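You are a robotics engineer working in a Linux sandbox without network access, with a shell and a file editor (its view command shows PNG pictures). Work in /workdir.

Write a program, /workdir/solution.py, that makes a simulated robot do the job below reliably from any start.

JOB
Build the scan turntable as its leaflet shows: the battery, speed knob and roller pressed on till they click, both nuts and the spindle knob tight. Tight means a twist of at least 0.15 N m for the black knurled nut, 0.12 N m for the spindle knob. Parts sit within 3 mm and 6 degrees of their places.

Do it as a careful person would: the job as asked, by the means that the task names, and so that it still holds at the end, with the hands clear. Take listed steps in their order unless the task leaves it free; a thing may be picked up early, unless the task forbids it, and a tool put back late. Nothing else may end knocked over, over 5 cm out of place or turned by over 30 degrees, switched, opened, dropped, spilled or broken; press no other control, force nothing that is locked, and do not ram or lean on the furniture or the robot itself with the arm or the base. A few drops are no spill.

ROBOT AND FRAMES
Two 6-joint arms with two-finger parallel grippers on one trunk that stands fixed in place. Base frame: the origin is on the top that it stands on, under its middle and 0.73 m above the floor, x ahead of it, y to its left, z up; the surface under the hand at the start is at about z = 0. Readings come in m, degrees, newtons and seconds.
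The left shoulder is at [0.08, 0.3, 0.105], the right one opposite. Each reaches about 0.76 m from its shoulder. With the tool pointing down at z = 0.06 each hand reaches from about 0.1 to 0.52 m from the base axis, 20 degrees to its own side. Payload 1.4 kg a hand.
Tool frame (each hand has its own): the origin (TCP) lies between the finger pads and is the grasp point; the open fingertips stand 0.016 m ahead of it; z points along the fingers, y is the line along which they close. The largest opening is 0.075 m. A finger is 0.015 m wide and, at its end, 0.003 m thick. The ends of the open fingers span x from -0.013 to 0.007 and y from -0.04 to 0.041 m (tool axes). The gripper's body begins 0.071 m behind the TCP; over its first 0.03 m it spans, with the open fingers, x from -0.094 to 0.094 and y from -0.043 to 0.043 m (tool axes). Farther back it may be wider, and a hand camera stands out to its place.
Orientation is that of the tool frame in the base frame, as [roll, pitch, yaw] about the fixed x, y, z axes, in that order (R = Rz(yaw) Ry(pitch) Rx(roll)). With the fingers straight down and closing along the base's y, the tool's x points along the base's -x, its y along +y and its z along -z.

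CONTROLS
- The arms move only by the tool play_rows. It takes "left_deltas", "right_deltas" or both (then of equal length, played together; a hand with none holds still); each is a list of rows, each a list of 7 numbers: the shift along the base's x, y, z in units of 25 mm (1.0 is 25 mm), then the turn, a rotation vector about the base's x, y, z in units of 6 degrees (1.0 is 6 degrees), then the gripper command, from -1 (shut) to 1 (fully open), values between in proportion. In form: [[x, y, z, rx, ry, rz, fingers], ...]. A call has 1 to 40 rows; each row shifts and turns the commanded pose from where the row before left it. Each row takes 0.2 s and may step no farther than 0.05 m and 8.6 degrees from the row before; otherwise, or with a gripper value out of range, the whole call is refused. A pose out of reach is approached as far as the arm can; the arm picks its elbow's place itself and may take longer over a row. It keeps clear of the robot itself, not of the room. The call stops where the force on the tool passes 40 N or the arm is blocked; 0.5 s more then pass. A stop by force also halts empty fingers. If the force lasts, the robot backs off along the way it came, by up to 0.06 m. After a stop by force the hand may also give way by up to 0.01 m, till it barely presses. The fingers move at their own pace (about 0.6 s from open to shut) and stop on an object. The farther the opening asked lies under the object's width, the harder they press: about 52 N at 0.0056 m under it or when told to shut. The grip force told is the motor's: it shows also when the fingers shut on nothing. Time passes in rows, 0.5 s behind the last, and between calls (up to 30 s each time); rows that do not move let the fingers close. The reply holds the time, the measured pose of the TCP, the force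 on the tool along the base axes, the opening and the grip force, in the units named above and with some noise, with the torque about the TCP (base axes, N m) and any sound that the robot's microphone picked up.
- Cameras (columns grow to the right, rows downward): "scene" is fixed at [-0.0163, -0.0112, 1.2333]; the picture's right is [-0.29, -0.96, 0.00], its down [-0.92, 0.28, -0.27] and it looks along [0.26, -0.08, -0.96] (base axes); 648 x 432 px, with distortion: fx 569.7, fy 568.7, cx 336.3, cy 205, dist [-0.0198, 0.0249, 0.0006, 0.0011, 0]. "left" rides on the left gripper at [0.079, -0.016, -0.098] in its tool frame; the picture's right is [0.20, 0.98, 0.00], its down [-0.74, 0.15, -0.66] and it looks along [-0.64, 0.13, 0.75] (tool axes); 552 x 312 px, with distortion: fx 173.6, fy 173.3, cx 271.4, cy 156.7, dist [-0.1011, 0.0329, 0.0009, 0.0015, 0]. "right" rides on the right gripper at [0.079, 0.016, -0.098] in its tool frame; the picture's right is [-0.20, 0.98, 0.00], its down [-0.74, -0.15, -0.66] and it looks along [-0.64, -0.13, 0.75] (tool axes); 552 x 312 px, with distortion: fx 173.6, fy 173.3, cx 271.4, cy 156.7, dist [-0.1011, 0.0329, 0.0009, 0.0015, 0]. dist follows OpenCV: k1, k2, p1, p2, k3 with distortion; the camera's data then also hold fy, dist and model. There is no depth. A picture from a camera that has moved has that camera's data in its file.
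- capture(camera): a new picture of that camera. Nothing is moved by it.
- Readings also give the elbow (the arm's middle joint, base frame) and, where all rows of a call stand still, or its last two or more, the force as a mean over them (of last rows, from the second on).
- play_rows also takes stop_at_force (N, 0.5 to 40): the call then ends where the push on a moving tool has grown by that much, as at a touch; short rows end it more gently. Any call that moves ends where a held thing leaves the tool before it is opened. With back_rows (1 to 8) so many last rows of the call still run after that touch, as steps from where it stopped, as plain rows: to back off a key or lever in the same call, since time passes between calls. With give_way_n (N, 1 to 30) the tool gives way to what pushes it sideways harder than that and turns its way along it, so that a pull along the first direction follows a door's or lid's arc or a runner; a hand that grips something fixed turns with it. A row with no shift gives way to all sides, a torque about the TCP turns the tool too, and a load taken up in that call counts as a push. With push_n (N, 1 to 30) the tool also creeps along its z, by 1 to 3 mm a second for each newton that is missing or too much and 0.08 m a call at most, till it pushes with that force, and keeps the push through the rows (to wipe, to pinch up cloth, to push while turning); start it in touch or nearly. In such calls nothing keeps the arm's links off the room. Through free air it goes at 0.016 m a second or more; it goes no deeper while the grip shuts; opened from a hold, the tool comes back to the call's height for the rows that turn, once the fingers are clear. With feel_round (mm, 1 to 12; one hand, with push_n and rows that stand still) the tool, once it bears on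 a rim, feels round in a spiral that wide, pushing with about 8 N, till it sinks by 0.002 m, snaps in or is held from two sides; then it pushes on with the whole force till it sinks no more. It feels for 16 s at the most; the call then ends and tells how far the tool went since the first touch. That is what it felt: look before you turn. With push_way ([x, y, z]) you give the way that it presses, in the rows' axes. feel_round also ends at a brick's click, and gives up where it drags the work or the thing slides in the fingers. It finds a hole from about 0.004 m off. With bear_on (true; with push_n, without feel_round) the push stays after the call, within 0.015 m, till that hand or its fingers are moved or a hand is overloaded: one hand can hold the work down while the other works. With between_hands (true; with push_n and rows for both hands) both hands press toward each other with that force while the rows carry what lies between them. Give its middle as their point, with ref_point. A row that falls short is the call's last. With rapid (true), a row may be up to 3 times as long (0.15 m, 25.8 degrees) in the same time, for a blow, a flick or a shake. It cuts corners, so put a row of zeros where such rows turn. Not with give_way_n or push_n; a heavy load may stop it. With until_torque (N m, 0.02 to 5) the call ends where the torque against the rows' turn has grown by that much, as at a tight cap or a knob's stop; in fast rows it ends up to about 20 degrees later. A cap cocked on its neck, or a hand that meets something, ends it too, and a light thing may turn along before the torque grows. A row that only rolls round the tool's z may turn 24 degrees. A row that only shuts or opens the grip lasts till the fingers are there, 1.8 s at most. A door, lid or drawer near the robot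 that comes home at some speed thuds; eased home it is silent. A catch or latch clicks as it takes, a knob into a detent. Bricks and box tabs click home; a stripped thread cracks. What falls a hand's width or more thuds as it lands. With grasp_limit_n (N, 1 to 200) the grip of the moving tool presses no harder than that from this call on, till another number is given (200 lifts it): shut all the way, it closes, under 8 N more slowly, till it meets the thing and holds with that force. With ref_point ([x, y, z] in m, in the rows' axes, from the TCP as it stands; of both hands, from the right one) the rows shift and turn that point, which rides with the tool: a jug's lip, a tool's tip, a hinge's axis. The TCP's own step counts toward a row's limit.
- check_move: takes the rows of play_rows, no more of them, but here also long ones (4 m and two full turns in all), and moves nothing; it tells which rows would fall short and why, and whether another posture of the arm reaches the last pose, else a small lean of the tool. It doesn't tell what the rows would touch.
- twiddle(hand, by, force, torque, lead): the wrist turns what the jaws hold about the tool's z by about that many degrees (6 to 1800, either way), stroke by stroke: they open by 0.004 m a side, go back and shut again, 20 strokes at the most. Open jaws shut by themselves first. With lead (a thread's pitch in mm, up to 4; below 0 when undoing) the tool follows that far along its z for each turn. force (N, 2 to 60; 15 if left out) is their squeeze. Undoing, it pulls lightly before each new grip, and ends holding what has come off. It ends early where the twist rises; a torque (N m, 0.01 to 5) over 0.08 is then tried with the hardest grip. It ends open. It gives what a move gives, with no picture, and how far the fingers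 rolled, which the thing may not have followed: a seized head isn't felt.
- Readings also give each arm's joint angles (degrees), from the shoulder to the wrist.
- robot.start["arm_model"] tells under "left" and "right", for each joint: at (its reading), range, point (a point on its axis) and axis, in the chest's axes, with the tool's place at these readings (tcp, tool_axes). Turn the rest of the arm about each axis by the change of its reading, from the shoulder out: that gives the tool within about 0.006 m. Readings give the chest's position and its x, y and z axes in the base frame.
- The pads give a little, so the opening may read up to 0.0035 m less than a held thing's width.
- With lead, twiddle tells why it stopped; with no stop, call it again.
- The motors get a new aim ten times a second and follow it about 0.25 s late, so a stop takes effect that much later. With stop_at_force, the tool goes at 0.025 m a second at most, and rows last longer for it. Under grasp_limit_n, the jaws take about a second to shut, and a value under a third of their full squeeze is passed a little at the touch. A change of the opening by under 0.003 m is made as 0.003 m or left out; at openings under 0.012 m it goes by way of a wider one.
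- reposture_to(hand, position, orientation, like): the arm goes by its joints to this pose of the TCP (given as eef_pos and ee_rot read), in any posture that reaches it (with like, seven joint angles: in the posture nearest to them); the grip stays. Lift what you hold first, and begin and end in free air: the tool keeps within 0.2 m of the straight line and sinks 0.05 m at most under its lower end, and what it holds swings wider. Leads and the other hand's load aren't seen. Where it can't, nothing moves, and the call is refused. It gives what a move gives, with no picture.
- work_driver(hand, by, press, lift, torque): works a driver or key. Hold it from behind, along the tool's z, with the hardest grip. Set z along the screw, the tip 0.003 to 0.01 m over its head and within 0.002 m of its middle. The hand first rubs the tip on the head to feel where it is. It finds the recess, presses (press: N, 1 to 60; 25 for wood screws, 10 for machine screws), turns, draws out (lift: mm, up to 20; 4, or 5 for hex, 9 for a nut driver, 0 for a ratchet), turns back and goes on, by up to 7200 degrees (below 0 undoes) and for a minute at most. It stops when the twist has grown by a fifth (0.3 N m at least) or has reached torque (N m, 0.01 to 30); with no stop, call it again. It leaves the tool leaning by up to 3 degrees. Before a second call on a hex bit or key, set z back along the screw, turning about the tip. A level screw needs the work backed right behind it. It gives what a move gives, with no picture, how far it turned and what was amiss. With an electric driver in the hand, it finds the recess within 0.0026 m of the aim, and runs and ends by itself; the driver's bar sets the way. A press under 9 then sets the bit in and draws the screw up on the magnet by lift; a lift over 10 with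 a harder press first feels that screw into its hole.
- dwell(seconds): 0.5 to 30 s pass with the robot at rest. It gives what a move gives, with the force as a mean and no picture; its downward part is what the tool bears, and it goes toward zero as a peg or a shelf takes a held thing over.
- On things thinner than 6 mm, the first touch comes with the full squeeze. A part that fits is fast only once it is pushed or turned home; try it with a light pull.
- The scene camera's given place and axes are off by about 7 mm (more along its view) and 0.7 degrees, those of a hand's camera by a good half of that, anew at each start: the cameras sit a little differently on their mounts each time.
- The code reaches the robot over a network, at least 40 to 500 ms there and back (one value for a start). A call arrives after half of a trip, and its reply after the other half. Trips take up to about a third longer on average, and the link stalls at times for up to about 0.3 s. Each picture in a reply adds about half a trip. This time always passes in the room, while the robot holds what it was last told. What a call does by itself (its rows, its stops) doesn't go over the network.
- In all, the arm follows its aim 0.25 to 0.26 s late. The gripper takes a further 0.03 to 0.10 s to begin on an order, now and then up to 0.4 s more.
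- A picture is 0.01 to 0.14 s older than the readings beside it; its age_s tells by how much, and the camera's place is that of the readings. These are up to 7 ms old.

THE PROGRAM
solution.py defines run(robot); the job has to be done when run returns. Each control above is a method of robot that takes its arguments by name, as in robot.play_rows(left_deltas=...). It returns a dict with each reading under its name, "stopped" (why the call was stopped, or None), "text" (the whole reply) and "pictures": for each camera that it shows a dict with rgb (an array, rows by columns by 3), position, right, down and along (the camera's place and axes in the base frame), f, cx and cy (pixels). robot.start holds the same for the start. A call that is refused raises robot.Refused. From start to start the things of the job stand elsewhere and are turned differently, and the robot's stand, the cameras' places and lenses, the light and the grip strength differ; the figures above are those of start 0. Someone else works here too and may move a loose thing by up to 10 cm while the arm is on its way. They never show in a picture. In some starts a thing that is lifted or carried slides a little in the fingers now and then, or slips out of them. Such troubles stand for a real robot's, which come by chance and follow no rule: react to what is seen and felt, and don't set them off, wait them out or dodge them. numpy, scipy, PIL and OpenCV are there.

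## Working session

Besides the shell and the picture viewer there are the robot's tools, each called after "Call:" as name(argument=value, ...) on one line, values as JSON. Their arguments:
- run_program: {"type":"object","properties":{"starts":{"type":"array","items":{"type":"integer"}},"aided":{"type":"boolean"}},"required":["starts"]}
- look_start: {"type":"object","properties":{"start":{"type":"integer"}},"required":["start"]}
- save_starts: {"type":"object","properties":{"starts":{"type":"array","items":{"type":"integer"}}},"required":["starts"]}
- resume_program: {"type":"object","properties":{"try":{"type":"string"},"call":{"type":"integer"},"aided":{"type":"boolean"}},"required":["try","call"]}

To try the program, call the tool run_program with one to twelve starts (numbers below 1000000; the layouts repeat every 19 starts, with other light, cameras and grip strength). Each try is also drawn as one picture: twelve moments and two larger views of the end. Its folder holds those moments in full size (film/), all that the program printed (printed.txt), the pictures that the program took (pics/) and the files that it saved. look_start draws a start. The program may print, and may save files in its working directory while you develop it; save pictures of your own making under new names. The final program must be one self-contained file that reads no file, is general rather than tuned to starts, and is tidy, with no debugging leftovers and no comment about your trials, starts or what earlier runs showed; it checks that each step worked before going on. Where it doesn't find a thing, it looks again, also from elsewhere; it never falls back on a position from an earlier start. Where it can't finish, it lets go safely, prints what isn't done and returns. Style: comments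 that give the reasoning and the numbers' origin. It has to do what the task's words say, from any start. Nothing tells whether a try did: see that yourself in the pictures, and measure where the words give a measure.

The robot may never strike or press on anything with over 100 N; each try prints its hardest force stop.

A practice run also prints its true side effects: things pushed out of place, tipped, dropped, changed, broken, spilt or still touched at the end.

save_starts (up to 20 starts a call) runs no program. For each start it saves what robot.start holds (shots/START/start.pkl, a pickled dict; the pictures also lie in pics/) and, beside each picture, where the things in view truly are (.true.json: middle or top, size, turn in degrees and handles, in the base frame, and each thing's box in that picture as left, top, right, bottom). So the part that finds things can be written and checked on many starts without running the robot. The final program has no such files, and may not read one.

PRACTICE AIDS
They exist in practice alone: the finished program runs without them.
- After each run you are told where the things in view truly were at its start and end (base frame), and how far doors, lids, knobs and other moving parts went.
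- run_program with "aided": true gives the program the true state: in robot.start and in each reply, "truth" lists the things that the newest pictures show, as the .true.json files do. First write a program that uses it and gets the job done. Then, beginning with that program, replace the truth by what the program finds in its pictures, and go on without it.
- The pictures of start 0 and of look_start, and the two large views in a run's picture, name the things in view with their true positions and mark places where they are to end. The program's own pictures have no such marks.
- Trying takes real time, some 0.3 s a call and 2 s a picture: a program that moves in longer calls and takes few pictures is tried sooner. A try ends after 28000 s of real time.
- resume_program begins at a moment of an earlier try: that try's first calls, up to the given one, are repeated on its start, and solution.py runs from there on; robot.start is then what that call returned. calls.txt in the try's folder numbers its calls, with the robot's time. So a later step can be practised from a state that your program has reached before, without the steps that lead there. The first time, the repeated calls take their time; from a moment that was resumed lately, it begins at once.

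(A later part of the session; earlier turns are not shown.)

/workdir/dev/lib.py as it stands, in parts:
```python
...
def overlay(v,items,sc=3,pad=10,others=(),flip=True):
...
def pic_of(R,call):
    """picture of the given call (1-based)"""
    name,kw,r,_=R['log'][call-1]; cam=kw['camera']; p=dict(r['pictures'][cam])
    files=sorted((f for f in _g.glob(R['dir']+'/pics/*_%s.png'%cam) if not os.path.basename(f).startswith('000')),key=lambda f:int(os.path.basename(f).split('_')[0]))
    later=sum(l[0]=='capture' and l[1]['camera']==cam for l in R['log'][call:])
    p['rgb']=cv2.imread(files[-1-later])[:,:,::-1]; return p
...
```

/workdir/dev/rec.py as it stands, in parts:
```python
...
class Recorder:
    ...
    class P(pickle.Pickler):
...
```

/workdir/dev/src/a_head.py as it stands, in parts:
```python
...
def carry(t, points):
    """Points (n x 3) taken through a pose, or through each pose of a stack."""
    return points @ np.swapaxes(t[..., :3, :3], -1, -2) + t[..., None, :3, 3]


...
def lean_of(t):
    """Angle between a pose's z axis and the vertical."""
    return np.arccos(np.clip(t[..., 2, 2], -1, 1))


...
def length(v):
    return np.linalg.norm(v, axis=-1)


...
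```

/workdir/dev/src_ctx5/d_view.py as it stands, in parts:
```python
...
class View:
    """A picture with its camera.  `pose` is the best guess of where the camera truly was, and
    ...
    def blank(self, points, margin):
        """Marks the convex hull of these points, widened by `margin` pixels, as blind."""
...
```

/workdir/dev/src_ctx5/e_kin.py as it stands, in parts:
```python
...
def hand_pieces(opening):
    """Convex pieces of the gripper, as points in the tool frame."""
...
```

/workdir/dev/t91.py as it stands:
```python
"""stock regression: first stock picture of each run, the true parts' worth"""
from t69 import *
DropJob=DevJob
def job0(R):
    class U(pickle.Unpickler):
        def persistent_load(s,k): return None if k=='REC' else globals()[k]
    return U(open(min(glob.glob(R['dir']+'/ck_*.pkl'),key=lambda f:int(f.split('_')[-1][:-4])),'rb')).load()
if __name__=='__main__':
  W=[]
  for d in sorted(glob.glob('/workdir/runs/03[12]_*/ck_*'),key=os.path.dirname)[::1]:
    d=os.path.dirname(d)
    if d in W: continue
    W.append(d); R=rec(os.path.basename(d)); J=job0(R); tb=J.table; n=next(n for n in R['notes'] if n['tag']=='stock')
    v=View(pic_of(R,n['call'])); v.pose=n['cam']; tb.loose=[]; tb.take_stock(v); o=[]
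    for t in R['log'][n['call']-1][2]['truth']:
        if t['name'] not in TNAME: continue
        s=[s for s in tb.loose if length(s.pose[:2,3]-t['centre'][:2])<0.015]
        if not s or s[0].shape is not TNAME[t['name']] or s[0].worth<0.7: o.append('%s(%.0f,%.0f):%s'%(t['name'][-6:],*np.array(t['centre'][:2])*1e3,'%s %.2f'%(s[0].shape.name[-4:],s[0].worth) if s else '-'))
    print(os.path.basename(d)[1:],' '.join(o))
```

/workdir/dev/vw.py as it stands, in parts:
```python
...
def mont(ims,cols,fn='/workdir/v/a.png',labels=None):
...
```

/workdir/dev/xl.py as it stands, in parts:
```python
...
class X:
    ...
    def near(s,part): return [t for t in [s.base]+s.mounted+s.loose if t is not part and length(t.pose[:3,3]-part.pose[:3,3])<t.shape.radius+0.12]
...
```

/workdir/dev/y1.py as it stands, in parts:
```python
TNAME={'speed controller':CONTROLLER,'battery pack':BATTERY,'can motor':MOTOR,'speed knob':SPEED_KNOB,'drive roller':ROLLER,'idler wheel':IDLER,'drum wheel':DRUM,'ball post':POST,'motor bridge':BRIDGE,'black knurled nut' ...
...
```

Call:
run_program(starts=[0,1,2,3,5,6,7,8,10,11,13,16], aided=true)

```text
start 0: the program ran to its end; ended at 841 s after 406 calls; force stops 0; side effects: none; picture: runs/034_start0/film.png
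truly, at the start (base frame, m): turntable base middle [0.411, -0.223, 0.048], turned -89.0 degrees; speed controller middle [0.357, 0.08, 0.016], turned 65.0 degrees; can motor middle [0.303, -0.127, 0.02], turned 64.0 degrees; idler wheel middle [0.458, -0.037, 0.006], turned 33.0 degrees; drum wheel middle [0.156, -0.215, 0.011], turned -170.0 degrees; ball post middle [0.256, -0.313, 0.026], turned -135.0 degrees; ball post middle [0.371, -0.6, 0.026], turned -52.0 degrees; ball post middle [0.095, -0.484, 0.026], turned -30.0 degrees; motor bridge middle [0.099, -0.07, 0.005], turned 170.0 degrees; scan platter middle [0.51, -0.577, 0.011], turned 52.0 degrees; marker peg middle [0.174, -0.319, 0.022], turned -54.0 degrees; marker peg middle [0.411, -0.417, 0.022], turned 166.0 degrees; marker peg middle [0.295, -0.345, 0.022], turned -113.0 degrees; battery pack middle [0.482, 0.1, 0.01], turned 107.0 degrees; speed knob middle [0.286, -0.05, 0.008], turned 57.0 degrees; drive roller middle [0.326, -0.021, 0.007], turned -130.0 degrees
truly, at the end (base frame, m): turntable base middle [0.411, -0.223, 0.048], turned -89.0 degrees; speed controller middle [0.358, 0.081, 0.016], turned 66.0 degrees; can motor middle [0.303, -0.127, 0.02], turned 64.0 degrees; idler wheel middle [0.458, -0.037, 0.006], turned 33.0 degrees; drum wheel middle [0.156, -0.212, 0.011], turned -171.0 degrees; ball post middle [0.256, -0.313, 0.026], turned -135.0 degrees; ball post middle [0.212, 0.085, 0.009], turned -61.0 degrees; ball post middle [0.095, -0.484, 0.026], turned -30.0 degrees; motor bridge middle [0.099, -0.07, 0.005], turned 170.0 degrees; scan platter middle [0.471, -0.357, 0.025], turned 37.0 degrees; marker peg middle [0.174, -0.319, 0.022], turned -54.0 degrees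; marker peg middle [0.248, 0.033, 0.022], turned 96.0 degrees; marker peg middle [0.295, -0.345, 0.022], turned -113.0 degrees; battery pack middle [0.479, 0.098, 0.01], turned 151.0 degrees; speed knob middle [0.256, -0.147, 0.008], turned -163.0 degrees; drive roller middle [0.409, -0.192, 0.022], turned 176.0 degrees
68 knob 180/0 BAD; 93 ller ok; 129 knob m[151 318] route lacks 7
ok; 200  peg 87/-4 mok; 244 post 90/-3 mTrying anew: there is no room for this grip on the ball post.
m[276 585] route lacks 4
mBAD; 319 ller 90/12 Trying anew: the fallen roller cannot be gripped.
Trying anew: the fallen roller cannot be gripped.
Trying anew: the fallen roller cannot be gripped.
Trying anew: the fallen roller cannot be gripped.
Trying anew: the fallen roller cannot be gripped.
BAD; 351 drum ok; 395 tter 13/-1 etbacks): | File "solution.py", line 2553, in <lambda> | try: s.persist(lambda n:s.stand_up(kind,n),5) | File "solution.py", line 2538, in stand_up | move=plan_righting(s.table,s.arms,strays[0],0.4*setbacks) | File "solution.py", line 1745, in plan_righting | sites = standing(spots[:, :1], spots[:, 1:2], YAWS * DEG).reshape(-1, 4, 4) | IndexError: too many indices for array: array is 1-dimensional, but 2 were indexed
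wall 1436 calls 406 sim 841

start 1: the program ran to its end; ended at 605 s after 291 calls; force stops 0; side effects: none; picture: runs/034_start1/film.png
truly, at the start (base frame, m): turntable base middle [0.4, -0.063, 0.048], turned -93.0 degrees; speed controller middle [0.37, 0.174, 0.016], turned -123.0 degrees; can motor middle [0.271, 0.282, 0.02], turned -177.0 degrees; idler wheel middle [0.495, 0.321, 0.006], turned -9.0 degrees; drum wheel middle [0.152, -0.034, 0.011], turned 179.0 degrees; ball post middle [0.262, -0.161, 0.026], turned 161.0 degrees; ball post middle [0.17, -0.173, 0.026], turned 39.0 degrees; ball post middle [0.259, -0.406, 0.026], turned -108.0 degrees; motor bridge middle [0.25, 0.059, 0.005], turned -99.0 degrees; scan platter middle [0.447, -0.305, 0.011], turned -89.0 degrees; marker peg middle [0.19, -0.113, 0.022], turned -154.0 degrees; marker peg middle [0.521, -0.105, 0.022], turned -133.0 degrees; marker peg middle [0.207, -0.217, 0.022], turned -118.0 degrees; battery pack middle [0.488, 0.148, 0.01], turned -135.0 degrees; speed knob middle [0.266, 0.172, 0.008], turned -125.0 degrees; drive roller middle [0.284, 0.123, 0.007], turned -73.0 degrees
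truly, at the end (base frame, m): turntable base middle [0.4, -0.063, 0.048], turned -93.0 degrees; speed controller middle [0.37, 0.174, 0.016], turned -123.0 degrees; can motor middle [0.271, 0.282, 0.02], turned -177.0 degrees; idler wheel middle [0.213, 0.136, 0.006], turned -123.0 degrees; drum wheel middle [0.21, -0.018, 0.011], turned 169.0 degrees; ball post middle [0.342, -0.156, 0.023], turned -97.0 degrees; ball post middle [0.17, -0.173, 0.026], turned 39.0 degrees; ball post middle [0.259, -0.406, 0.026], turned -108.0 degrees; motor bridge middle [0.385, 0.0, 0.022], turned -73.0 degrees; scan platter middle [0.447, -0.305, 0.011], turned -89.0 degrees; marker peg middle [0.193, -0.111, 0.022], turned -152.0 degrees; marker peg middle [0.521, -0.105, 0.022], turned -133.0 degrees; marker peg middle [0.207, -0.217, 0.022], turned -118.0 degrees; battery pack middle [0.457, 0.106, 0.01], turned -152.0 degrees; speed knob middle [0.266, 0.172, 0.008], turned -125.0 degrees; drive roller middle [0.263, 0.099, 0.007], turned -11.0 degrees
80 dler 0/20 mok; 135 ller 180/0 BAD; 160 drum ok; 187 tery ok; 213 post 90/10 BAD; 239  peg ok; 281 idge 4/14 etbacks): | File "solution.py", line 2553, in <lambda> | try: s.persist(lambda n:s.stand_up(kind,n),5) | File "solution.py", line 2538, in stand_up | move=plan_righting(s.table,s.arms,strays[0],0.4*setbacks) | File "solution.py", line 1745, in plan_righting | sites = standing(spots[:, :1], spots[:, 1:2], YAWS * DEG).reshape(-1, 4, 4) | IndexError: too many indices for array: array is 1-dimensional, but 2 were indexed
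wall 1052 calls 291 sim 605

start 2: the program ran to its end; ended at 1096 s after 463 calls; force stops 0; side effects: none; picture: runs/034_start2/film.png
truly, at the start (base frame, m): turntable base middle [0.407, -0.095, 0.048], turned -90.0 degrees; speed controller middle [0.336, 0.227, 0.016], turned 17.0 degrees; can motor middle [0.51, -0.185, 0.02], turned -131.0 degrees; idler wheel middle [0.564, 0.163, 0.006], turned -167.0 degrees; drum wheel middle [0.421, 0.149, 0.011], turned -90.0 degrees; ball post middle [0.32, 0.079, 0.026], turned -107.0 degrees; ball post middle [0.191, -0.306, 0.026], turned 132.0 degrees; motor bridge middle [0.142, 0.015, 0.005], turned -13.0 degrees; scan platter middle [0.446, -0.308, 0.011], turned -85.0 degrees; marker peg middle [0.293, -0.233, 0.022], turned -22.0 degrees; marker peg middle [0.37, 0.067, 0.022], turned 81.0 degrees; marker peg middle [0.294, -0.174, 0.022], turned 53.0 degrees; battery pack middle [0.636, 0.218, 0.01], turned 94.0 degrees; speed knob middle [0.199, 0.002, 0.008], turned -26.0 degrees; drive roller middle [0.202, -0.068, 0.007], turned -123.0 degrees; black knurled nut middle [0.317, 0.137, 0.008], turned 177.0 degrees
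truly, at the end (base frame, m): turntable base middle [0.407, -0.095, 0.048], turned -90.0 degrees; speed controller middle [0.214, 0.105, 0.016], turned -103.0 degrees; can motor middle [0.51, -0.185, 0.02], turned -131.0 degrees; idler wheel middle [0.564, 0.163, 0.006], turned -167.0 degrees; drum wheel middle [0.517, -0.142, 0.011], turned -64.0 degrees; ball post middle [0.317, 0.078, 0.026], turned -99.0 degrees; ball post middle [0.52, -0.414, 0.026], turned -52.0 degrees; ball post middle [0.191, -0.306, 0.026], turned 132.0 degrees; motor bridge middle [0.142, 0.015, 0.005], turned -13.0 degrees; scan platter middle [0.446, -0.308, 0.011], turned -85.0 degrees; marker peg middle [0.293, -0.233, 0.022], turned -22.0 degrees; marker peg middle [0.37, 0.067, 0.022], turned 81.0 degrees; marker peg middle [0.294, -0.174, 0.022], turned 53.0 degrees; battery pack middle [0.517, 0.019, 0.01], turned 116.0 degrees; speed knob middle [0.198, 0.002, 0.008], turned -27.0 degrees; drive roller middle [0.225, -0.066, 0.007], turned -133.0 degrees
71 ller 0/22 mok; 118 idge ok; 163 nut ok; 188 tery 180/0 BAD; 213 ller ok; 241 post ok; 269 drum ok; 295 knob ok; 432 knob ok; wall 1497 calls 463 sim 1095

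start 3: the program ran to its end; ended at 937 s after 430 calls; force stops 0; side effects: none; picture: runs/034_start3/film.png
truly, at the start (base frame, m): turntable base middle [0.355, -0.084, 0.048], turned -92.0 degrees; speed controller middle [0.102, -0.038, 0.016], turned -68.0 degrees; can motor middle [0.188, 0.021, 0.02], turned -149.0 degrees; idler wheel middle [0.437, 0.181, 0.006], turned 63.0 degrees; drum wheel middle [0.187, 0.217, 0.011], turned 169.0 degrees; ball post middle [0.161, -0.404, 0.026], turned 99.0 degrees; ball post middle [0.244, 0.007, 0.026], turned 56.0 degrees; ball post middle [0.228, -0.195, 0.026], turned -5.0 degrees; motor bridge middle [0.456, 0.273, 0.005], turned -48.0 degrees; scan platter middle [0.406, -0.376, 0.011], turned -87.0 degrees; marker peg middle [0.409, -0.241, 0.022], turned -24.0 degrees; marker peg middle [0.265, -0.453, 0.022], turned -73.0 degrees; battery pack middle [0.326, 0.128, 0.01], turned -161.0 degrees; speed knob middle [0.172, -0.203, 0.008], turned -141.0 degrees; drive roller middle [0.134, 0.156, 0.007], turned 87.0 degrees; black knurled nut middle [0.269, 0.074, 0.008], turned -20.0 degrees
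truly, at the end (base frame, m): turntable base middle [0.355, -0.084, 0.048], turned -92.0 degrees; speed controller middle [0.201, -0.026, 0.016], turned -98.0 degrees; can motor middle [0.188, 0.023, 0.02], turned -146.0 degrees; idler wheel middle [0.437, 0.181, 0.006], turned 63.0 degrees; drum wheel middle [0.381, -0.119, 0.04], turned -83.0 degrees; ball post middle [0.161, -0.404, 0.026], turned 99.0 degrees; ball post middle [0.244, 0.007, 0.026], turned 56.0 degrees; ball post middle [0.228, -0.195, 0.026], turned -5.0 degrees; motor bridge middle [0.453, 0.274, 0.005], turned -47.0 degrees; scan platter middle [0.406, -0.376, 0.011], turned -87.0 degrees; marker peg middle [0.214, -0.333, 0.022], turned -175.0 degrees; marker peg middle [0.185, -0.145, 0.022], turned -88.0 degrees; marker peg middle [0.265, -0.453, 0.022], turned -73.0 degrees; battery pack middle [0.334, 0.111, 0.01], turned -157.0 degrees; speed knob middle [0.182, -0.098, 0.008], turned -84.0 degrees; drive roller middle [0.135, 0.153, 0.007], turned 86.0 degrees
75 drum 166/21 mTrying anew: the drum is not between the fingers.
mTrying anew: the drum is not between the fingers.
mTrying anew: the fingers did not close on the drum.
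mTrying anew: the fingers did not close on the drum.
mTrying anew: the fingers did not close on the drum.
BAD; 164 nut Trying anew: the fallen nut cannot be gripped.
Trying anew: the fallen nut cannot be gripped.
Trying anew: the fallen nut cannot be gripped.
Trying anew: the fallen nut cannot be gripped.
Trying anew: the fallen nut cannot be gripped.
ok; 209 ller ok; 235 tery ok; 269 knob mok; 312 ller ok; 337 idge ok; 364  peg 87/-5 Trying anew: the fallen marker peg cannot be gripped.
mok; 418 knob 180/0 BAD; wall 1576 calls 430 sim 937

start 5: the program ran to its end; ended at 1166 s after 623 calls; force stops 0; side effects: none; picture: runs/034_start5/film.png
truly, at the start (base frame, m): turntable base middle [0.407, -0.045, 0.048], turned -90.0 degrees; speed controller middle [0.135, 0.088, 0.016], turned -122.0 degrees; can motor middle [0.562, 0.263, 0.02], turned 62.0 degrees; idler wheel middle [0.111, 0.176, 0.006], turned 120.0 degrees; drum wheel middle [0.47, 0.299, 0.011], turned 84.0 degrees; ball post middle [0.503, -0.354, 0.026], turned 107.0 degrees; ball post middle [0.131, -0.163, 0.026], turned 23.0 degrees; ball post middle [0.287, -0.409, 0.026], turned -159.0 degrees; motor bridge middle [0.426, 0.144, 0.005], turned 104.0 degrees; scan platter middle [0.453, -0.258, 0.011], turned 0.0 degrees; marker peg middle [0.192, -0.109, 0.022], turned 37.0 degrees; marker peg middle [0.381, -0.414, 0.022], turned -42.0 degrees; battery pack middle [0.324, 0.326, 0.01], turned 18.0 degrees; speed knob middle [0.134, -0.014, 0.008], turned 86.0 degrees; drive roller middle [0.24, -0.113, 0.007], turned 139.0 degrees; black knurled nut middle [0.289, -0.117, 0.008], turned -160.0 degrees
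truly, at the end (base frame, m): turntable base middle [0.407, -0.045, 0.048], turned -90.0 degrees; speed controller middle [0.267, 0.029, 0.016], turned -104.0 degrees; can motor middle [0.562, 0.263, 0.02], turned 62.0 degrees; idler wheel middle [0.111, 0.176, 0.006], turned 120.0 degrees; drum wheel middle [0.521, -0.014, 0.011], turned 137.0 degrees; ball post middle [0.472, -0.308, 0.015], turned 147.0 degrees; ball post middle [0.131, -0.163, 0.026], turned 23.0 degrees; ball post middle [0.287, -0.409, 0.026], turned -159.0 degrees; motor bridge middle [0.252, 0.207, 0.005], turned 90.0 degrees; scan platter middle [0.453, -0.286, 0.011], turned 0.0 degrees; marker peg middle [0.192, -0.109, 0.022], turned 37.0 degrees; marker peg middle [0.221, -0.361, 0.022], turned 28.0 degrees; marker peg middle [0.251, 0.103, 0.022], turned -176.0 degrees; battery pack middle [0.4, 0.243, 0.01], turned 81.0 degrees; speed knob middle [0.134, -0.014, 0.008], turned 86.0 degrees; drive roller middle [0.285, -0.079, 0.007], turned 105.0 degrees
86 ller ok; 112  peg 87/-4 mmok; 176 knob m[199 376] route lacks 4
ok; 224 tery ok; 264 nut ok; 291 post 90/5 Trying anew: the fallen ball post cannot be gripped.
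Trying anew: the fallen ball post cannot be gripped.
Trying anew: the fallen ball post cannot be gripped.
Trying anew: the fallen ball post cannot be gripped.
Trying anew: the fallen ball post cannot be gripped.
BAD; 332 ller 180/0 BAD; 357 idge 6/14 m[381 740] route lacks 5
ok; 405 drum 90/-10 mTrying anew: the drum is not between the fingers.
mTrying anew: the drum is not between the fingers.
mTrying anew: the drum is not between the fingers.
mTrying anew: the drum is not between the fingers.
mTrying anew: the drum is not between the fingers.
BAD; wall 1704 calls 623 sim 1166

start 6: the program ran to its end; ended at 354 s after 156 calls; force stops 0; side effects: none; picture: runs/034_start6/film.png
truly, at the start (base frame, m): turntable base middle [0.403, 0.0, 0.048], turned 88.0 degrees; speed controller middle [0.441, 0.404, 0.016], turned 6.0 degrees; can motor middle [0.154, 0.257, 0.02], turned 60.0 degrees; idler wheel middle [0.554, 0.297, 0.006], turned 159.0 degrees; drum wheel middle [0.286, 0.197, 0.011], turned 113.0 degrees; ball post middle [0.24, -0.298, 0.026], turned -13.0 degrees; ball post middle [0.097, -0.099, 0.026], turned -116.0 degrees; ball post middle [0.441, -0.324, 0.026], turned -159.0 degrees; motor bridge middle [0.434, 0.257, 0.005], turned 109.0 degrees; scan platter middle [0.453, -0.21, 0.011], turned -89.0 degrees; marker peg middle [0.512, -0.093, 0.022], turned 46.0 degrees; marker peg middle [0.315, -0.338, 0.022], turned 68.0 degrees; marker peg middle [0.281, -0.1, 0.022], turned -125.0 degrees; battery pack middle [0.243, 0.069, 0.01], turned -23.0 degrees; speed knob middle [0.333, 0.339, 0.008], turned 68.0 degrees; drive roller middle [0.196, -0.053, 0.007], turned -143.0 degrees
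truly, at the end (base frame, m): turntable base middle [0.403, 0.0, 0.048], turned 88.0 degrees; speed controller middle [0.441, 0.404, 0.016], turned 6.0 degrees; can motor middle [0.154, 0.257, 0.02], turned 60.0 degrees; idler wheel middle [0.425, 0.172, 0.006], turned 145.0 degrees; drum wheel middle [0.286, 0.197, 0.011], turned 113.0 degrees; ball post middle [0.24, -0.298, 0.026], turned -13.0 degrees; ball post middle [0.097, -0.099, 0.026], turned -116.0 degrees; ball post middle [0.441, -0.324, 0.026], turned -159.0 degrees; motor bridge middle [0.458, 0.096, 0.023], turned 99.0 degrees; scan platter middle [0.453, -0.21, 0.011], turned -89.0 degrees; marker peg middle [0.512, -0.093, 0.022], turned 46.0 degrees; marker peg middle [0.315, -0.338, 0.022], turned 68.0 degrees; marker peg middle [0.281, -0.1, 0.022], turned -125.0 degrees; battery pack middle [0.269, 0.043, 0.01], turned -35.0 degrees; speed knob middle [0.333, 0.339, 0.008], turned 68.0 degrees; drive roller middle [0.196, -0.053, 0.007], turned -143.0 degrees
72 dler 29/-3 mok; 121 tery ok; 146 idge 12/7 etbacks): | File "solution.py", line 2553, in <lambda> | try: s.persist(lambda n:s.stand_up(kind,n),5) | File "solution.py", line 2538, in stand_up | move=plan_righting(s.table,s.arms,strays[0],0.4*setbacks) | File "solution.py", line 1745, in plan_righting | sites = standing(spots[:, :1], spots[:, 1:2], YAWS * DEG).reshape(-1, 4, 4) | IndexError: too many indices for array: array is 1-dimensional, but 2 were indexed
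wall 716 calls 156 sim 353

start 7: the program ran to its end; ended at 976 s after 419 calls; force stops 0; side effects: none; picture: runs/034_start7/film.png
truly, at the start (base frame, m): turntable base middle [0.407, -0.059, 0.048], turned -74.0 degrees; speed controller middle [0.235, 0.144, 0.016], turned -118.0 degrees; can motor middle [0.148, 0.178, 0.02], turned -154.0 degrees; idler wheel middle [0.563, 0.253, 0.006], turned 146.0 degrees; drum wheel middle [0.467, 0.168, 0.011], turned -75.0 degrees; ball post middle [0.219, -0.101, 0.026], turned 97.0 degrees; ball post middle [0.402, -0.418, 0.026], turned 155.0 degrees; ball post middle [0.377, -0.255, 0.026], turned 178.0 degrees; motor bridge middle [0.299, 0.304, 0.005], turned 149.0 degrees; scan platter middle [0.467, -0.275, 0.011], turned -90.0 degrees; marker peg middle [0.468, -0.371, 0.022], turned -177.0 degrees; marker peg middle [0.183, -0.35, 0.022], turned -140.0 degrees; marker peg middle [0.255, -0.239, 0.022], turned -49.0 degrees; battery pack middle [0.313, 0.211, 0.01], turned 3.0 degrees; speed knob middle [0.193, -0.038, 0.008], turned -47.0 degrees; drive roller middle [0.197, 0.209, 0.007], turned 137.0 degrees
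truly, at the end (base frame, m): turntable base middle [0.407, -0.059, 0.048], turned -74.0 degrees; speed controller middle [0.235, 0.144, 0.016], turned -118.0 degrees; can motor middle [0.407, -0.033, 0.037], turned -98.0 degrees; idler wheel middle [0.563, 0.253, 0.006], turned 146.0 degrees; drum wheel middle [0.522, -0.032, 0.011], turned 25.0 degrees; ball post middle [0.219, -0.101, 0.026], turned 97.0 degrees; ball post middle [0.402, -0.418, 0.026], turned 155.0 degrees; ball post middle [0.377, -0.255, 0.026], turned 178.0 degrees; motor bridge middle [0.459, 0.209, 0.005], turned 0.0 degrees; scan platter middle [0.458, -0.276, 0.011], turned -90.0 degrees; marker peg middle [0.468, -0.371, 0.022], turned -177.0 degrees; marker peg middle [0.183, -0.35, 0.022], turned -140.0 degrees; marker peg middle [0.255, -0.239, 0.022], turned -49.0 degrees; battery pack middle [0.356, 0.139, 0.01], turned -15.0 degrees; speed knob middle [0.269, -0.024, 0.008], turned -44.0 degrees; drive roller middle [0.286, 0.104, 0.007], turned -72.0 degrees
71 knob ok; 97 tery 0/20 mok; 143 drum 180/0 Trying anew: the fallen drum cannot be gripped.
Trying anew: the fallen drum cannot be gripped.
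Trying anew: the fallen drum cannot be gripped.
Trying anew: the fallen drum cannot be gripped.
Trying anew: the fallen drum cannot be gripped.
BAD; 175 nut ok; 218 idge 6/14 m[240 561] route lacks 4
ok; 266 ller 0/14 mok; 310 knob m[330 766] route lacks 4
ok; 357 tter ok; 382 otor 60/14 Trying anew: the fallen motor cannot be gripped.
Trying anew: the fallen motor cannot be gripped.
Trying anew: the fallen motor cannot be gripped.
Trying anew: the fallen motor cannot be gripped.
Trying anew: the fallen motor cannot be gripped.
BAD; wall 1406 calls 419 sim 963

start 8: the program ran to its end; ended at 1166 s after 645 calls; force stops 0; side effects: none; picture: runs/034_start8/film.png
truly, at the start (base frame, m): turntable base middle [0.44, -0.065, 0.048], turned -90.0 degrees; speed controller middle [0.329, 0.174, 0.016], turned 8.0 degrees; can motor middle [0.303, 0.304, 0.02], turned 13.0 degrees; idler wheel middle [0.481, 0.264, 0.006], turned -87.0 degrees; drum wheel middle [0.415, 0.116, 0.011], turned 40.0 degrees; ball post middle [0.269, -0.454, 0.026], turned -42.0 degrees; ball post middle [0.147, -0.25, 0.026], turned -76.0 degrees; ball post middle [0.308, -0.042, 0.026], turned -175.0 degrees; motor bridge middle [0.128, -0.11, 0.005], turned -177.0 degrees; scan platter middle [0.443, -0.274, 0.011], turned -88.0 degrees; marker peg middle [0.256, -0.056, 0.022], turned -170.0 degrees; marker peg middle [0.231, -0.206, 0.022], turned -110.0 degrees; marker peg middle [0.308, -0.191, 0.022], turned 95.0 degrees; battery pack middle [0.296, 0.238, 0.01], turned 3.0 degrees; speed knob middle [0.251, 0.117, 0.008], turned 179.0 degrees; drive roller middle [0.245, -0.016, 0.007], turned -75.0 degrees
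truly, at the end (base frame, m): turntable base middle [0.44, -0.064, 0.048], turned -90.0 degrees; speed controller middle [0.389, 0.077, 0.029], turned 66.0 degrees; can motor middle [0.303, 0.304, 0.02], turned 13.0 degrees; idler wheel middle [0.422, 0.299, 0.006], turned -89.0 degrees; drum wheel middle [0.41, 0.111, 0.011], turned 43.0 degrees; ball post middle [0.147, -0.25, 0.026], turned -76.0 degrees; ball post middle [0.405, -0.12, 0.04], turned 164.0 degrees; motor bridge middle [0.147, -0.117, 0.005], turned -170.0 degrees; scan platter middle [0.442, -0.275, 0.011], turned -88.0 degrees; marker peg middle [0.327, -0.058, 0.007], turned -105.0 degrees; marker peg middle [0.231, -0.206, 0.022], turned -110.0 degrees; marker peg middle [0.308, -0.191, 0.022], turned 95.0 degrees; battery pack middle [0.296, 0.238, 0.01], turned 3.0 degrees; speed knob middle [0.258, 0.045, 0.008], turned 91.0 degrees; drive roller middle [0.216, 0.137, 0.007], turned 127.0 degrees; black knurled nut middle [0.235, -0.14, 0.008], turned 155.0 degrees
71 knob mok; 129 knob ok; 157 drum ok; 183  peg 87/-3 Trying anew: the fallen marker peg cannot be gripped.
Trying anew: the fallen marker peg cannot be gripped.
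Trying anew: the fallen marker peg cannot be gripped.
Trying anew: the fallen marker peg cannot be gripped.
Trying anew: the fallen marker peg cannot be gripped.
BAD; 215 ller 3/12 mTrying anew: the speed controller is not where it was seen.
BAD; 357 nut mmTrying anew: the nut is not between the fingers.
mok; 466 post 0/14 mTrying anew: the fingers did not close on the ball post.
mTrying anew: the fingers did not close on the ball post.
mTrying anew: the fingers did not close on the ball post.
mTrying anew: the fingers did not close on the ball post.
mTrying anew: the fingers did not close on the ball post.
BAD; 581 idge ok; 609 ller 90/-3 mBAD; wall 1563 calls 645 sim 1166

start 10: the program ran to its end; ended at 1057 s after 462 calls; force stops 0; side effects: none; picture: runs/034_start10/film.png
truly, at the start (base frame, m): turntable base middle [0.407, -0.095, 0.048], turned -90.0 degrees; speed controller middle [0.613, 0.206, 0.016], turned 68.0 degrees; can motor middle [0.45, 0.082, 0.02], turned 118.0 degrees; idler wheel middle [0.382, 0.165, 0.006], turned 105.0 degrees; drum wheel middle [0.09, 0.109, 0.011], turned -166.0 degrees; ball post middle [0.285, -0.124, 0.026], turned -21.0 degrees; ball post middle [0.144, -0.293, 0.026], turned -128.0 degrees; ball post middle [0.449, -0.255, 0.026], turned 160.0 degrees; motor bridge middle [0.507, 0.303, 0.005], turned 99.0 degrees; scan platter middle [0.521, -0.399, 0.011], turned 11.0 degrees; marker peg middle [0.276, -0.165, 0.022], turned -60.0 degrees; marker peg middle [0.248, -0.037, 0.022], turned -36.0 degrees; battery pack middle [0.322, 0.081, 0.01], turned 55.0 degrees; speed knob middle [0.142, -0.196, 0.008], turned 11.0 degrees; drive roller middle [0.258, -0.211, 0.007],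 turned 113.0 degrees; black knurled nut middle [0.263, 0.216, 0.008], turned -78.0 degrees
truly, at the end (base frame, m): turntable base middle [0.408, -0.094, 0.048], turned -89.0 degrees; speed controller middle [0.611, 0.207, 0.016], turned 68.0 degrees; can motor middle [0.45, 0.082, 0.02], turned 118.0 degrees; idler wheel middle [0.382, 0.165, 0.006], turned 105.0 degrees; drum wheel middle [0.251, 0.139, 0.011], turned -173.0 degrees; ball post middle [0.285, -0.124, 0.026], turned -21.0 degrees; ball post middle [0.144, -0.293, 0.026], turned -128.0 degrees; ball post middle [0.372, -0.146, 0.023], turned -76.0 degrees; motor bridge middle [0.507, 0.303, 0.005], turned 99.0 degrees; scan platter middle [0.521, -0.399, 0.011], turned 11.0 degrees; marker peg middle [0.276, -0.165, 0.022], turned -60.0 degrees; marker peg middle [0.298, 0.004, 0.007], turned -73.0 degrees; marker peg middle [0.195, -0.346, 0.022], turned 170.0 degrees; battery pack middle [0.355, 0.053, 0.01], turned -18.0 degrees; speed knob middle [0.22, -0.163, 0.008], turned 13.0 degrees; drive roller middle [0.33, -0.186, 0.008], turned -59.0 degrees
79 tery ok; 105 nut mTrying anew: the nut is not between the fingers.
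mok; 170 drum 20/-2 mok; 222 post 90/12 mTrying anew: the fingers did not close on the ball post.
mTrying anew: the fingers did not close on the ball post.
mTrying anew: the fingers did not close on the ball post.
mTrying anew: the fingers did not close on the ball post.
mTrying anew: the fingers did not close on the ball post.
BAD; 321 ller 90/-3 Trying anew: the fallen roller cannot be gripped.
Trying anew: the fallen roller cannot be gripped.
Trying anew: the fallen roller cannot be gripped.
Trying anew: the fallen roller cannot be gripped.
Trying anew: the fallen roller cannot be gripped.
BAD; [353 792] route lacks 5
356 knob ok; [370 834] route lacks 5
[379 859] route lacks 4
382 ller ok; 408 knob ok; 433  peg 87/-4 mBAD; wall 1574 calls 462 sim 1052

start 11: the program ran to its end; ended at 946 s after 457 calls; force stops 0; side effects: none; picture: runs/034_start11/film.png
truly, at the start (base frame, m): turntable base middle [0.407, -0.045, 0.048], turned -90.0 degrees; speed controller middle [0.426, 0.158, 0.016], turned -93.0 degrees; can motor middle [0.358, 0.196, 0.02], turned 146.0 degrees; idler wheel middle [0.522, 0.318, 0.006], turned 29.0 degrees; drum wheel middle [0.391, 0.326, 0.011], turned -58.0 degrees; ball post middle [0.314, -0.409, 0.026], turned 8.0 degrees; ball post middle [0.211, -0.34, 0.026], turned 118.0 degrees; ball post middle [0.193, -0.289, 0.026], turned 11.0 degrees; motor bridge middle [0.103, 0.084, 0.005], turned 176.0 degrees; scan platter middle [0.478, -0.349, 0.011], turned -69.0 degrees; marker peg middle [0.502, -0.15, 0.022], turned -179.0 degrees; marker peg middle [0.137, -0.219, 0.022], turned 45.0 degrees; marker peg middle [0.51, -0.202, 0.022], turned -42.0 degrees; battery pack middle [0.269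, 0.283, 0.01], turned -86.0 degrees; speed knob middle [0.117, -0.042, 0.008], turned -55.0 degrees; drive roller middle [0.225, 0.05, 0.007], turned -14.0 degrees
truly, at the end (base frame, m): turntable base middle [0.407, -0.045, 0.048], turned -90.0 degrees; speed controller middle [0.426, 0.158, 0.016], turned -93.0 degrees; can motor middle [0.358, 0.196, 0.02], turned 146.0 degrees; idler wheel middle [0.523, 0.243, 0.006], turned 11.0 degrees; drum wheel middle [0.461, 0.242, 0.011], turned -47.0 degrees; ball post middle [0.178, -0.003, 0.026], turned 88.0 degrees; ball post middle [0.211, -0.34, 0.026], turned 118.0 degrees; ball post middle [0.193, -0.289, 0.026], turned 11.0 degrees; motor bridge middle [0.103, 0.084, 0.005], turned 176.0 degrees; scan platter middle [0.25, 0.176, 0.011], turned 75.0 degrees; marker peg middle [0.502, -0.15, 0.022], turned -179.0 degrees; marker peg middle [0.137, -0.219, 0.022], turned 45.0 degrees; marker peg middle [0.321, -0.42, 0.022], turned -49.0 degrees; battery pack middle [0.25, -0.107, 0.01], turned -91.0 degrees; speed knob middle [0.117, -0.042, 0.008], turned -55.0 degrees; drive roller middle [0.227, 0.052, 0.007], turned -15.0 degrees
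71 ller ok; 97 nut mmok; 167 tery 90/0 mBAD; 211 drum 0/20 mok; 259 knob Trying anew: the fallen spindle knob cannot be gripped.
Trying anew: the fallen spindle knob cannot be gripped.
Trying anew: the fallen spindle knob cannot be gripped.
Trying anew: the fallen spindle knob cannot be gripped.
Trying anew: the fallen spindle knob cannot be gripped.
ok; 291 post 90/-3 mmok; 354  peg 0/14 m[374 771] route lacks 7
ok; 397 dler ok; 426 tter 8/-1 mok; wall 1476 calls 457 sim 942

start 13: the program ran to its end; ended at 316 s after 141 calls; force stops 0; side effects: none; picture: runs/034_start13/film.png
truly, at the start (base frame, m): turntable base middle [0.375, -0.063, 0.048], turned -98.0 degrees; speed controller middle [0.159, 0.001, 0.016], turned -24.0 degrees; can motor middle [0.443, 0.144, 0.02], turned 108.0 degrees; idler wheel middle [0.347, 0.21, 0.006], turned -22.0 degrees; drum wheel middle [0.2, 0.234, 0.011], turned 107.0 degrees; ball post middle [0.141, -0.37, 0.026], turned 157.0 degrees; ball post middle [0.262, -0.451, 0.026], turned 153.0 degrees; ball post middle [0.204, -0.091, 0.026], turned -101.0 degrees; motor bridge middle [0.511, 0.222, 0.005], turned -94.0 degrees; scan platter middle [0.4, -0.336, 0.011], turned -5.0 degrees; marker peg middle [0.478, -0.452, 0.022], turned -2.0 degrees; marker peg middle [0.089, -0.033, 0.022], turned -102.0 degrees; marker peg middle [0.256, -0.077, 0.022], turned -63.0 degrees; battery pack middle [0.201, 0.105, 0.01], turned 81.0 degrees; speed knob middle [0.238, 0.04, 0.008], turned 139.0 degrees; drive roller middle [0.23, -0.215, 0.007], turned -8.0 degrees
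truly, at the end (base frame, m): turntable base middle [0.375, -0.063, 0.048], turned -98.0 degrees; speed controller middle [0.171, 0.026, 0.016], turned 23.0 degrees; can motor middle [0.443, 0.144, 0.02], turned 108.0 degrees; idler wheel middle [0.347, 0.21, 0.006], turned -22.0 degrees; drum wheel middle [0.2, 0.234, 0.011], turned 107.0 degrees; ball post middle [0.141, -0.37, 0.026], turned 157.0 degrees; ball post middle [0.262, -0.451, 0.026], turned 153.0 degrees; ball post middle [0.204, -0.091, 0.026], turned -101.0 degrees; motor bridge middle [0.377, -0.034, 0.082], turned -98.0 degrees; scan platter middle [0.4, -0.336, 0.011], turned -5.0 degrees; marker peg middle [0.478, -0.452, 0.022], turned -2.0 degrees; marker peg middle [0.089, -0.033, 0.022], turned -102.0 degrees; marker peg middle [0.256, -0.077, 0.022], turned -63.0 degrees; battery pack middle [0.201, 0.105, 0.01], turned 81.0 degrees; speed knob middle [0.238, 0.04, 0.008], turned 139.0 degrees; drive roller middle [0.23, -0.215, 0.007], turned -8.0 degrees
68 ller ok; 106 nut ok; 131 idge 0/77 etbacks): | File "solution.py", line 2553, in <lambda> | try: s.persist(lambda n:s.stand_up(kind,n),5) | File "solution.py", line 2538, in stand_up | move=plan_righting(s.table,s.arms,strays[0],0.4*setbacks) | File "solution.py", line 1745, in plan_righting | sites = standing(spots[:, :1], spots[:, 1:2], YAWS * DEG).reshape(-1, 4, 4) | IndexError: too many indices for array: array is 1-dimensional, but 2 were indexed
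wall 536 calls 141 sim 316

start 16: the program ran to its end; ended at 2548 s after 1058 calls; force stops 0; side effects: none; picture: runs/034_start16/film.png
truly, at the start (base frame, m): turntable base middle [0.439, -0.145, 0.048], turned -94.0 degrees; speed controller middle [0.16, -0.291, 0.016], turned 134.0 degrees; can motor middle [0.457, 0.034, 0.02], turned 36.0 degrees; idler wheel middle [0.416, 0.178, 0.006], turned 1.0 degrees; drum wheel middle [0.304, 0.0, 0.011], turned -93.0 degrees; ball post middle [0.278, -0.188, 0.026], turned 39.0 degrees; motor bridge middle [0.514, 0.155, 0.005], turned -176.0 degrees; scan platter middle [0.462, -0.384, 0.011], turned -85.0 degrees; marker peg middle [0.359, -0.51, 0.022], turned 176.0 degrees; marker peg middle [0.326, -0.261, 0.022], turned 19.0 degrees; marker peg middle [0.149, -0.235, 0.022], turned 147.0 degrees; battery pack middle [0.223, -0.092, 0.01], turned 121.0 degrees; speed knob middle [0.114, -0.194, 0.008], turned 59.0 degrees; drive roller middle [0.386, 0.109, 0.007], turned 100.0 degrees; black knurled nut middle [0.31, 0.114, 0.008], turned -17.0 degrees; black knurled nut middle [0.227, -0.416, 0.008], turned 126.0 degrees
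truly, at the end (base frame, m): turntable base middle [0.444, -0.147, 0.048], turned -92.0 degrees; speed controller middle [0.16, -0.291, 0.016], turned 150.0 degrees; can motor middle [0.293, 0.105, 0.013], turned 132.0 degrees; idler wheel middle [0.416, 0.178, 0.006], turned 1.0 degrees; drum wheel middle [0.332, -0.025, 0.011], turned -98.0 degrees; ball post middle [0.46, -0.383, 0.026], turned -33.0 degrees; ball post middle [0.188, -0.461, 0.026], turned 91.0 degrees; motor bridge middle [0.514, 0.155, 0.005], turned -176.0 degrees; scan platter middle [0.467, -0.282, 0.029], turned -96.0 degrees; marker peg middle [0.359, -0.51, 0.022], turned 176.0 degrees; marker peg middle [0.213, 0.108, 0.022], turned 150.0 degrees; marker peg middle [0.149, -0.235, 0.022], turned 147.0 degrees; battery pack middle [0.223, -0.014, 0.01], turned -76.0 degrees; speed knob middle [0.192, -0.107, 0.008], turned 13.0 degrees; drive roller middle [0.446, -0.121, 0.021], turned 175.0 degrees; black knurled nut middle [0.227, -0.416, 0.008], turned 126.0 degrees
68  peg 62/7 mok; 117 tter 19/-5 Trying anew: no loose platter is to be seen.
Trying anew: no loose platter is to be seen.
Trying anew: no loose platter is to be seen.
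BAD; 672 knob ok; [695 1763] route lacks 4
698 knob ok; 727 ller 180/14 mTrying anew: the fingers did not close on the roller.
[752 1888] route lacks 4
Trying anew: the fallen roller cannot be gripped.
Trying anew: the fallen roller cannot be gripped.
Trying anew: the fallen roller cannot be gripped.
Trying anew: the fallen roller cannot be gripped.
BAD; 796 otor 90/-3 Trying anew: the fallen motor cannot be gripped.
Trying anew: the fallen motor cannot be gripped.
Trying anew: the fallen motor cannot be gripped.
Trying anew: the fallen motor cannot be gripped.
Trying anew: the fallen motor cannot be gripped.
BAD; 959 post 90/0 mok; 1014 tery 180/0 BAD; 1039 drum Trying anew: the fallen drum cannot be gripped.
Trying anew: the fallen drum cannot be gripped.
Trying anew: the fallen drum cannot be gripped.
Trying anew: the fallen drum cannot be gripped.
Trying anew: the fallen drum cannot be gripped.
ok; wall 2278 calls 1058 sim 2535
```

```bash
cd /workdir/dev
cat > t96.py <<'EOF'
"""cases of a drop-and-recover run: t96.py RUN [case numbers -> montage]"""
from t91 import *
def cases(run):
    for d in sorted(glob.glob('/workdir/runs/%s_*'%run)):
        R=rec(os.path.basename(d)); G=[]
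        for n in R['notes']:
            if n['tag']=='fell': G.append([])
            if G and not any(x['tag']=='after' for x in G[-1]): G[-1].append(n)
        for N in G: yield R,N
def view_of(R,n):
    v=View(pic_of(R,n['call'])); v.pose=n['cam']
    for piece in hand_pieces(n['w']): v.blank(carry(n['tool'],piece),3)
    return v
def truth_at(R,call,kind,near):
    T=[t for t in R['log'][call-1][2].get('truth',[]) if TNAME.get(t['name']) is kind]
    return min(T,key=lambda t:length(np.array(t['centre'])[:2]-near[:2]),default=None)
if __name__=='__main__':
  sel=[int(a) for a in sys.argv[2:]]; T=[];Lb=[]
  for i,(R,N) in enumerate(cases(sys.argv[1])):
    g=lambda t:[n for n in N if n['tag']==t]; kind=KIND[N[0]['kind']]
    if not g('found'): print(i,'nofind',end=' | '); continue
    f=g('found')[0]; P=[p for p in g('peer') if p['call']<=f['call']]; c=carry(f['pose'],kind.middle[None])[0]
    t=truth_at(R,P[0]['call'],kind,c) or truth_at(R,P[-1]['call'],kind,c); bad=not g('after') or g('after')[0]['truth']
    e=length(c-t['centre'])*1e3 if t else 999; lean=np.degrees(lean_of(f['pose'])); tl=t['tilt'] if t else -1
    if (i in sel) if sel else (bad or e>6 or abs(lean-tl)>12):
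        print(i,R['dir'].split('start')[1],kind.name[-4:],'z%.0f t%d>%.0f e%.0f g%.2f q%.2f'%(t['centre'][2]*1e3 if t else -1,tl,lean,e,f['gain'],f['quality']),'B' if bad else '',end=' | ')
        if sel:
            for p in P[:2 if len(sel)<10 else 1]: T.append(cv2.resize(overlay(view_of(R,p),[(kind,f['pose'])],3,32),(220,220))); Lb.append(str(i))
  if sel: mont(T,6,labels=Lb)
EOF
python t96.py 034
```

```text
0 0 knob z8 t180>1 e1 g0.73 q0.95 B | 1 0 ller z16 t0>56 e367 g-0.03 q0.29  | 2 0 knob z-1 t-1>4 e999 g0.82 q0.75  | 4 0 post z9 t90>90 e9 g0.66 q0.85 B | 5 0 ller z22 t90>89 e3 g0.62 q0.66 B | 7 0 tter z25 t13>13 e2 g0.59 q0.60 B | 9 1 ller z7 t180>3 e3 g0.76 q0.98 B | 12 1 post z23 t90>2 e72 g0.29 q0.87 B | 13 1  peg z22 t0>38 e80 g-0.25 q0.17  | 14 1 idge z22 t4>4 e3 g0.82 q0.92 B | 16 10 nut z-1 t-1>65 e999 g0.24 q0.70  | 18 10 post z23 t90>91 e65 g0.29 q0.47 B | 19 10 ller z8 t90>89 e2 g0.76 q0.87 B | 22 10 knob z-1 t-1>1 e999 g0.23 q1.00  | 23 10  peg z7 t87>86 e2 g0.66 q0.91 B | 25 11 nut z-1 t-1>89 e999 g0.41 q0.75  | 26 11 tery z15 t90>90 e2 g0.70 q0.93 B | 28 11 knob z-1 t-1>2 e999 g0.59 q1.00  | 34 13 nut z-1 t-1>2 e999 g0.38 q0.90  | 35 13 idge z82 t0>1 e2 g0.61 q0.88 B | 37 16 tter z31 t19>5 e17 g0.92 q0.34 B | 38 16 knob z-1 t-1>1 e999 g0.32 q0.99  | 40 16 ller z21 t180>36 e6 g0.37 q0.83 B | 41 16 otor z13 t90>149 e387 g0.35 q0.34 B | 43 16 tery z10 t180>2 e1 g0.83 q0.93 B | 44 16 drum z11 t0>180 e9 g0.94 q0.93  | 46 2 idge z5 t0>101 e334 g-0.07 q0.48  | 47 2 nut z-1 t-1>2 e999 g0.62 q0.92  | 48 2 tery z10 t180>1 e1 g0.77 q0.94 B | 52 2 knob z-1 t-1>47 e999 g0.10 q1.00  | 53 2 knob z8 t0>88 e331 g0.13 q0.67  | 54 3 drum z40 t166>6 e10 g0.82 q0.41 B | 55 3 nut z-1 t-1>2 e999 g0.47 q0.32  | 58 3 knob z-1 t-1>3 e999 g0.62 q0.98  | 62 3 knob z8 t180>3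 e2 g0.69 q0.82 B | 65 5 knob z-1 t-1>36 e999 g0.18 q1.00  | 67 5 nut z-1 t-1>2 e999 g0.68 q0.91  | 68 5 post z15 t90>87 e2 g0.10 q0.75 B | 69 5 ller z7 t180>3 e4 g0.64 q0.95 B | 71 5 drum z28 t90>46 e7 g0.13 q0.47 B | 74 6 idge z23 t12>12 e1 g0.91 q0.81 B | 77 7 drum z11 t180>179 e1 g0.55 q0.97 B | 78 7 nut z-1 t-1>5 e999 g0.13 q0.79  | 81 7 knob z-1 t-1>0 e999 g0.40 q0.99  | 83 7 otor z37 t60>60 e2 g0.14 q0.91 B | 84 8 knob z-1 t-1>27 e999 g0.73 q1.00  | 87 8  peg z7 t87>85 e4 g0.71 q0.90 B | 88 8 ller z29 t3>3 e2 g0.94 q0.88 B | 89 8 nut z-1 t-1>90 e999 g0.30 q0.56  | 90 8 post z40 t0>31 e37 g0.06 q0.75 B | 92 8 ller z8 t90>89 e2 g0.75 q0.95 B | 
```

```bash
cd /workdir/dev; python t96.py 034 0 62 9 69 43 48 5 19 92 23 87 68 83 41 26 88 71 37 >/dev/null
```

```text
(no output)
```

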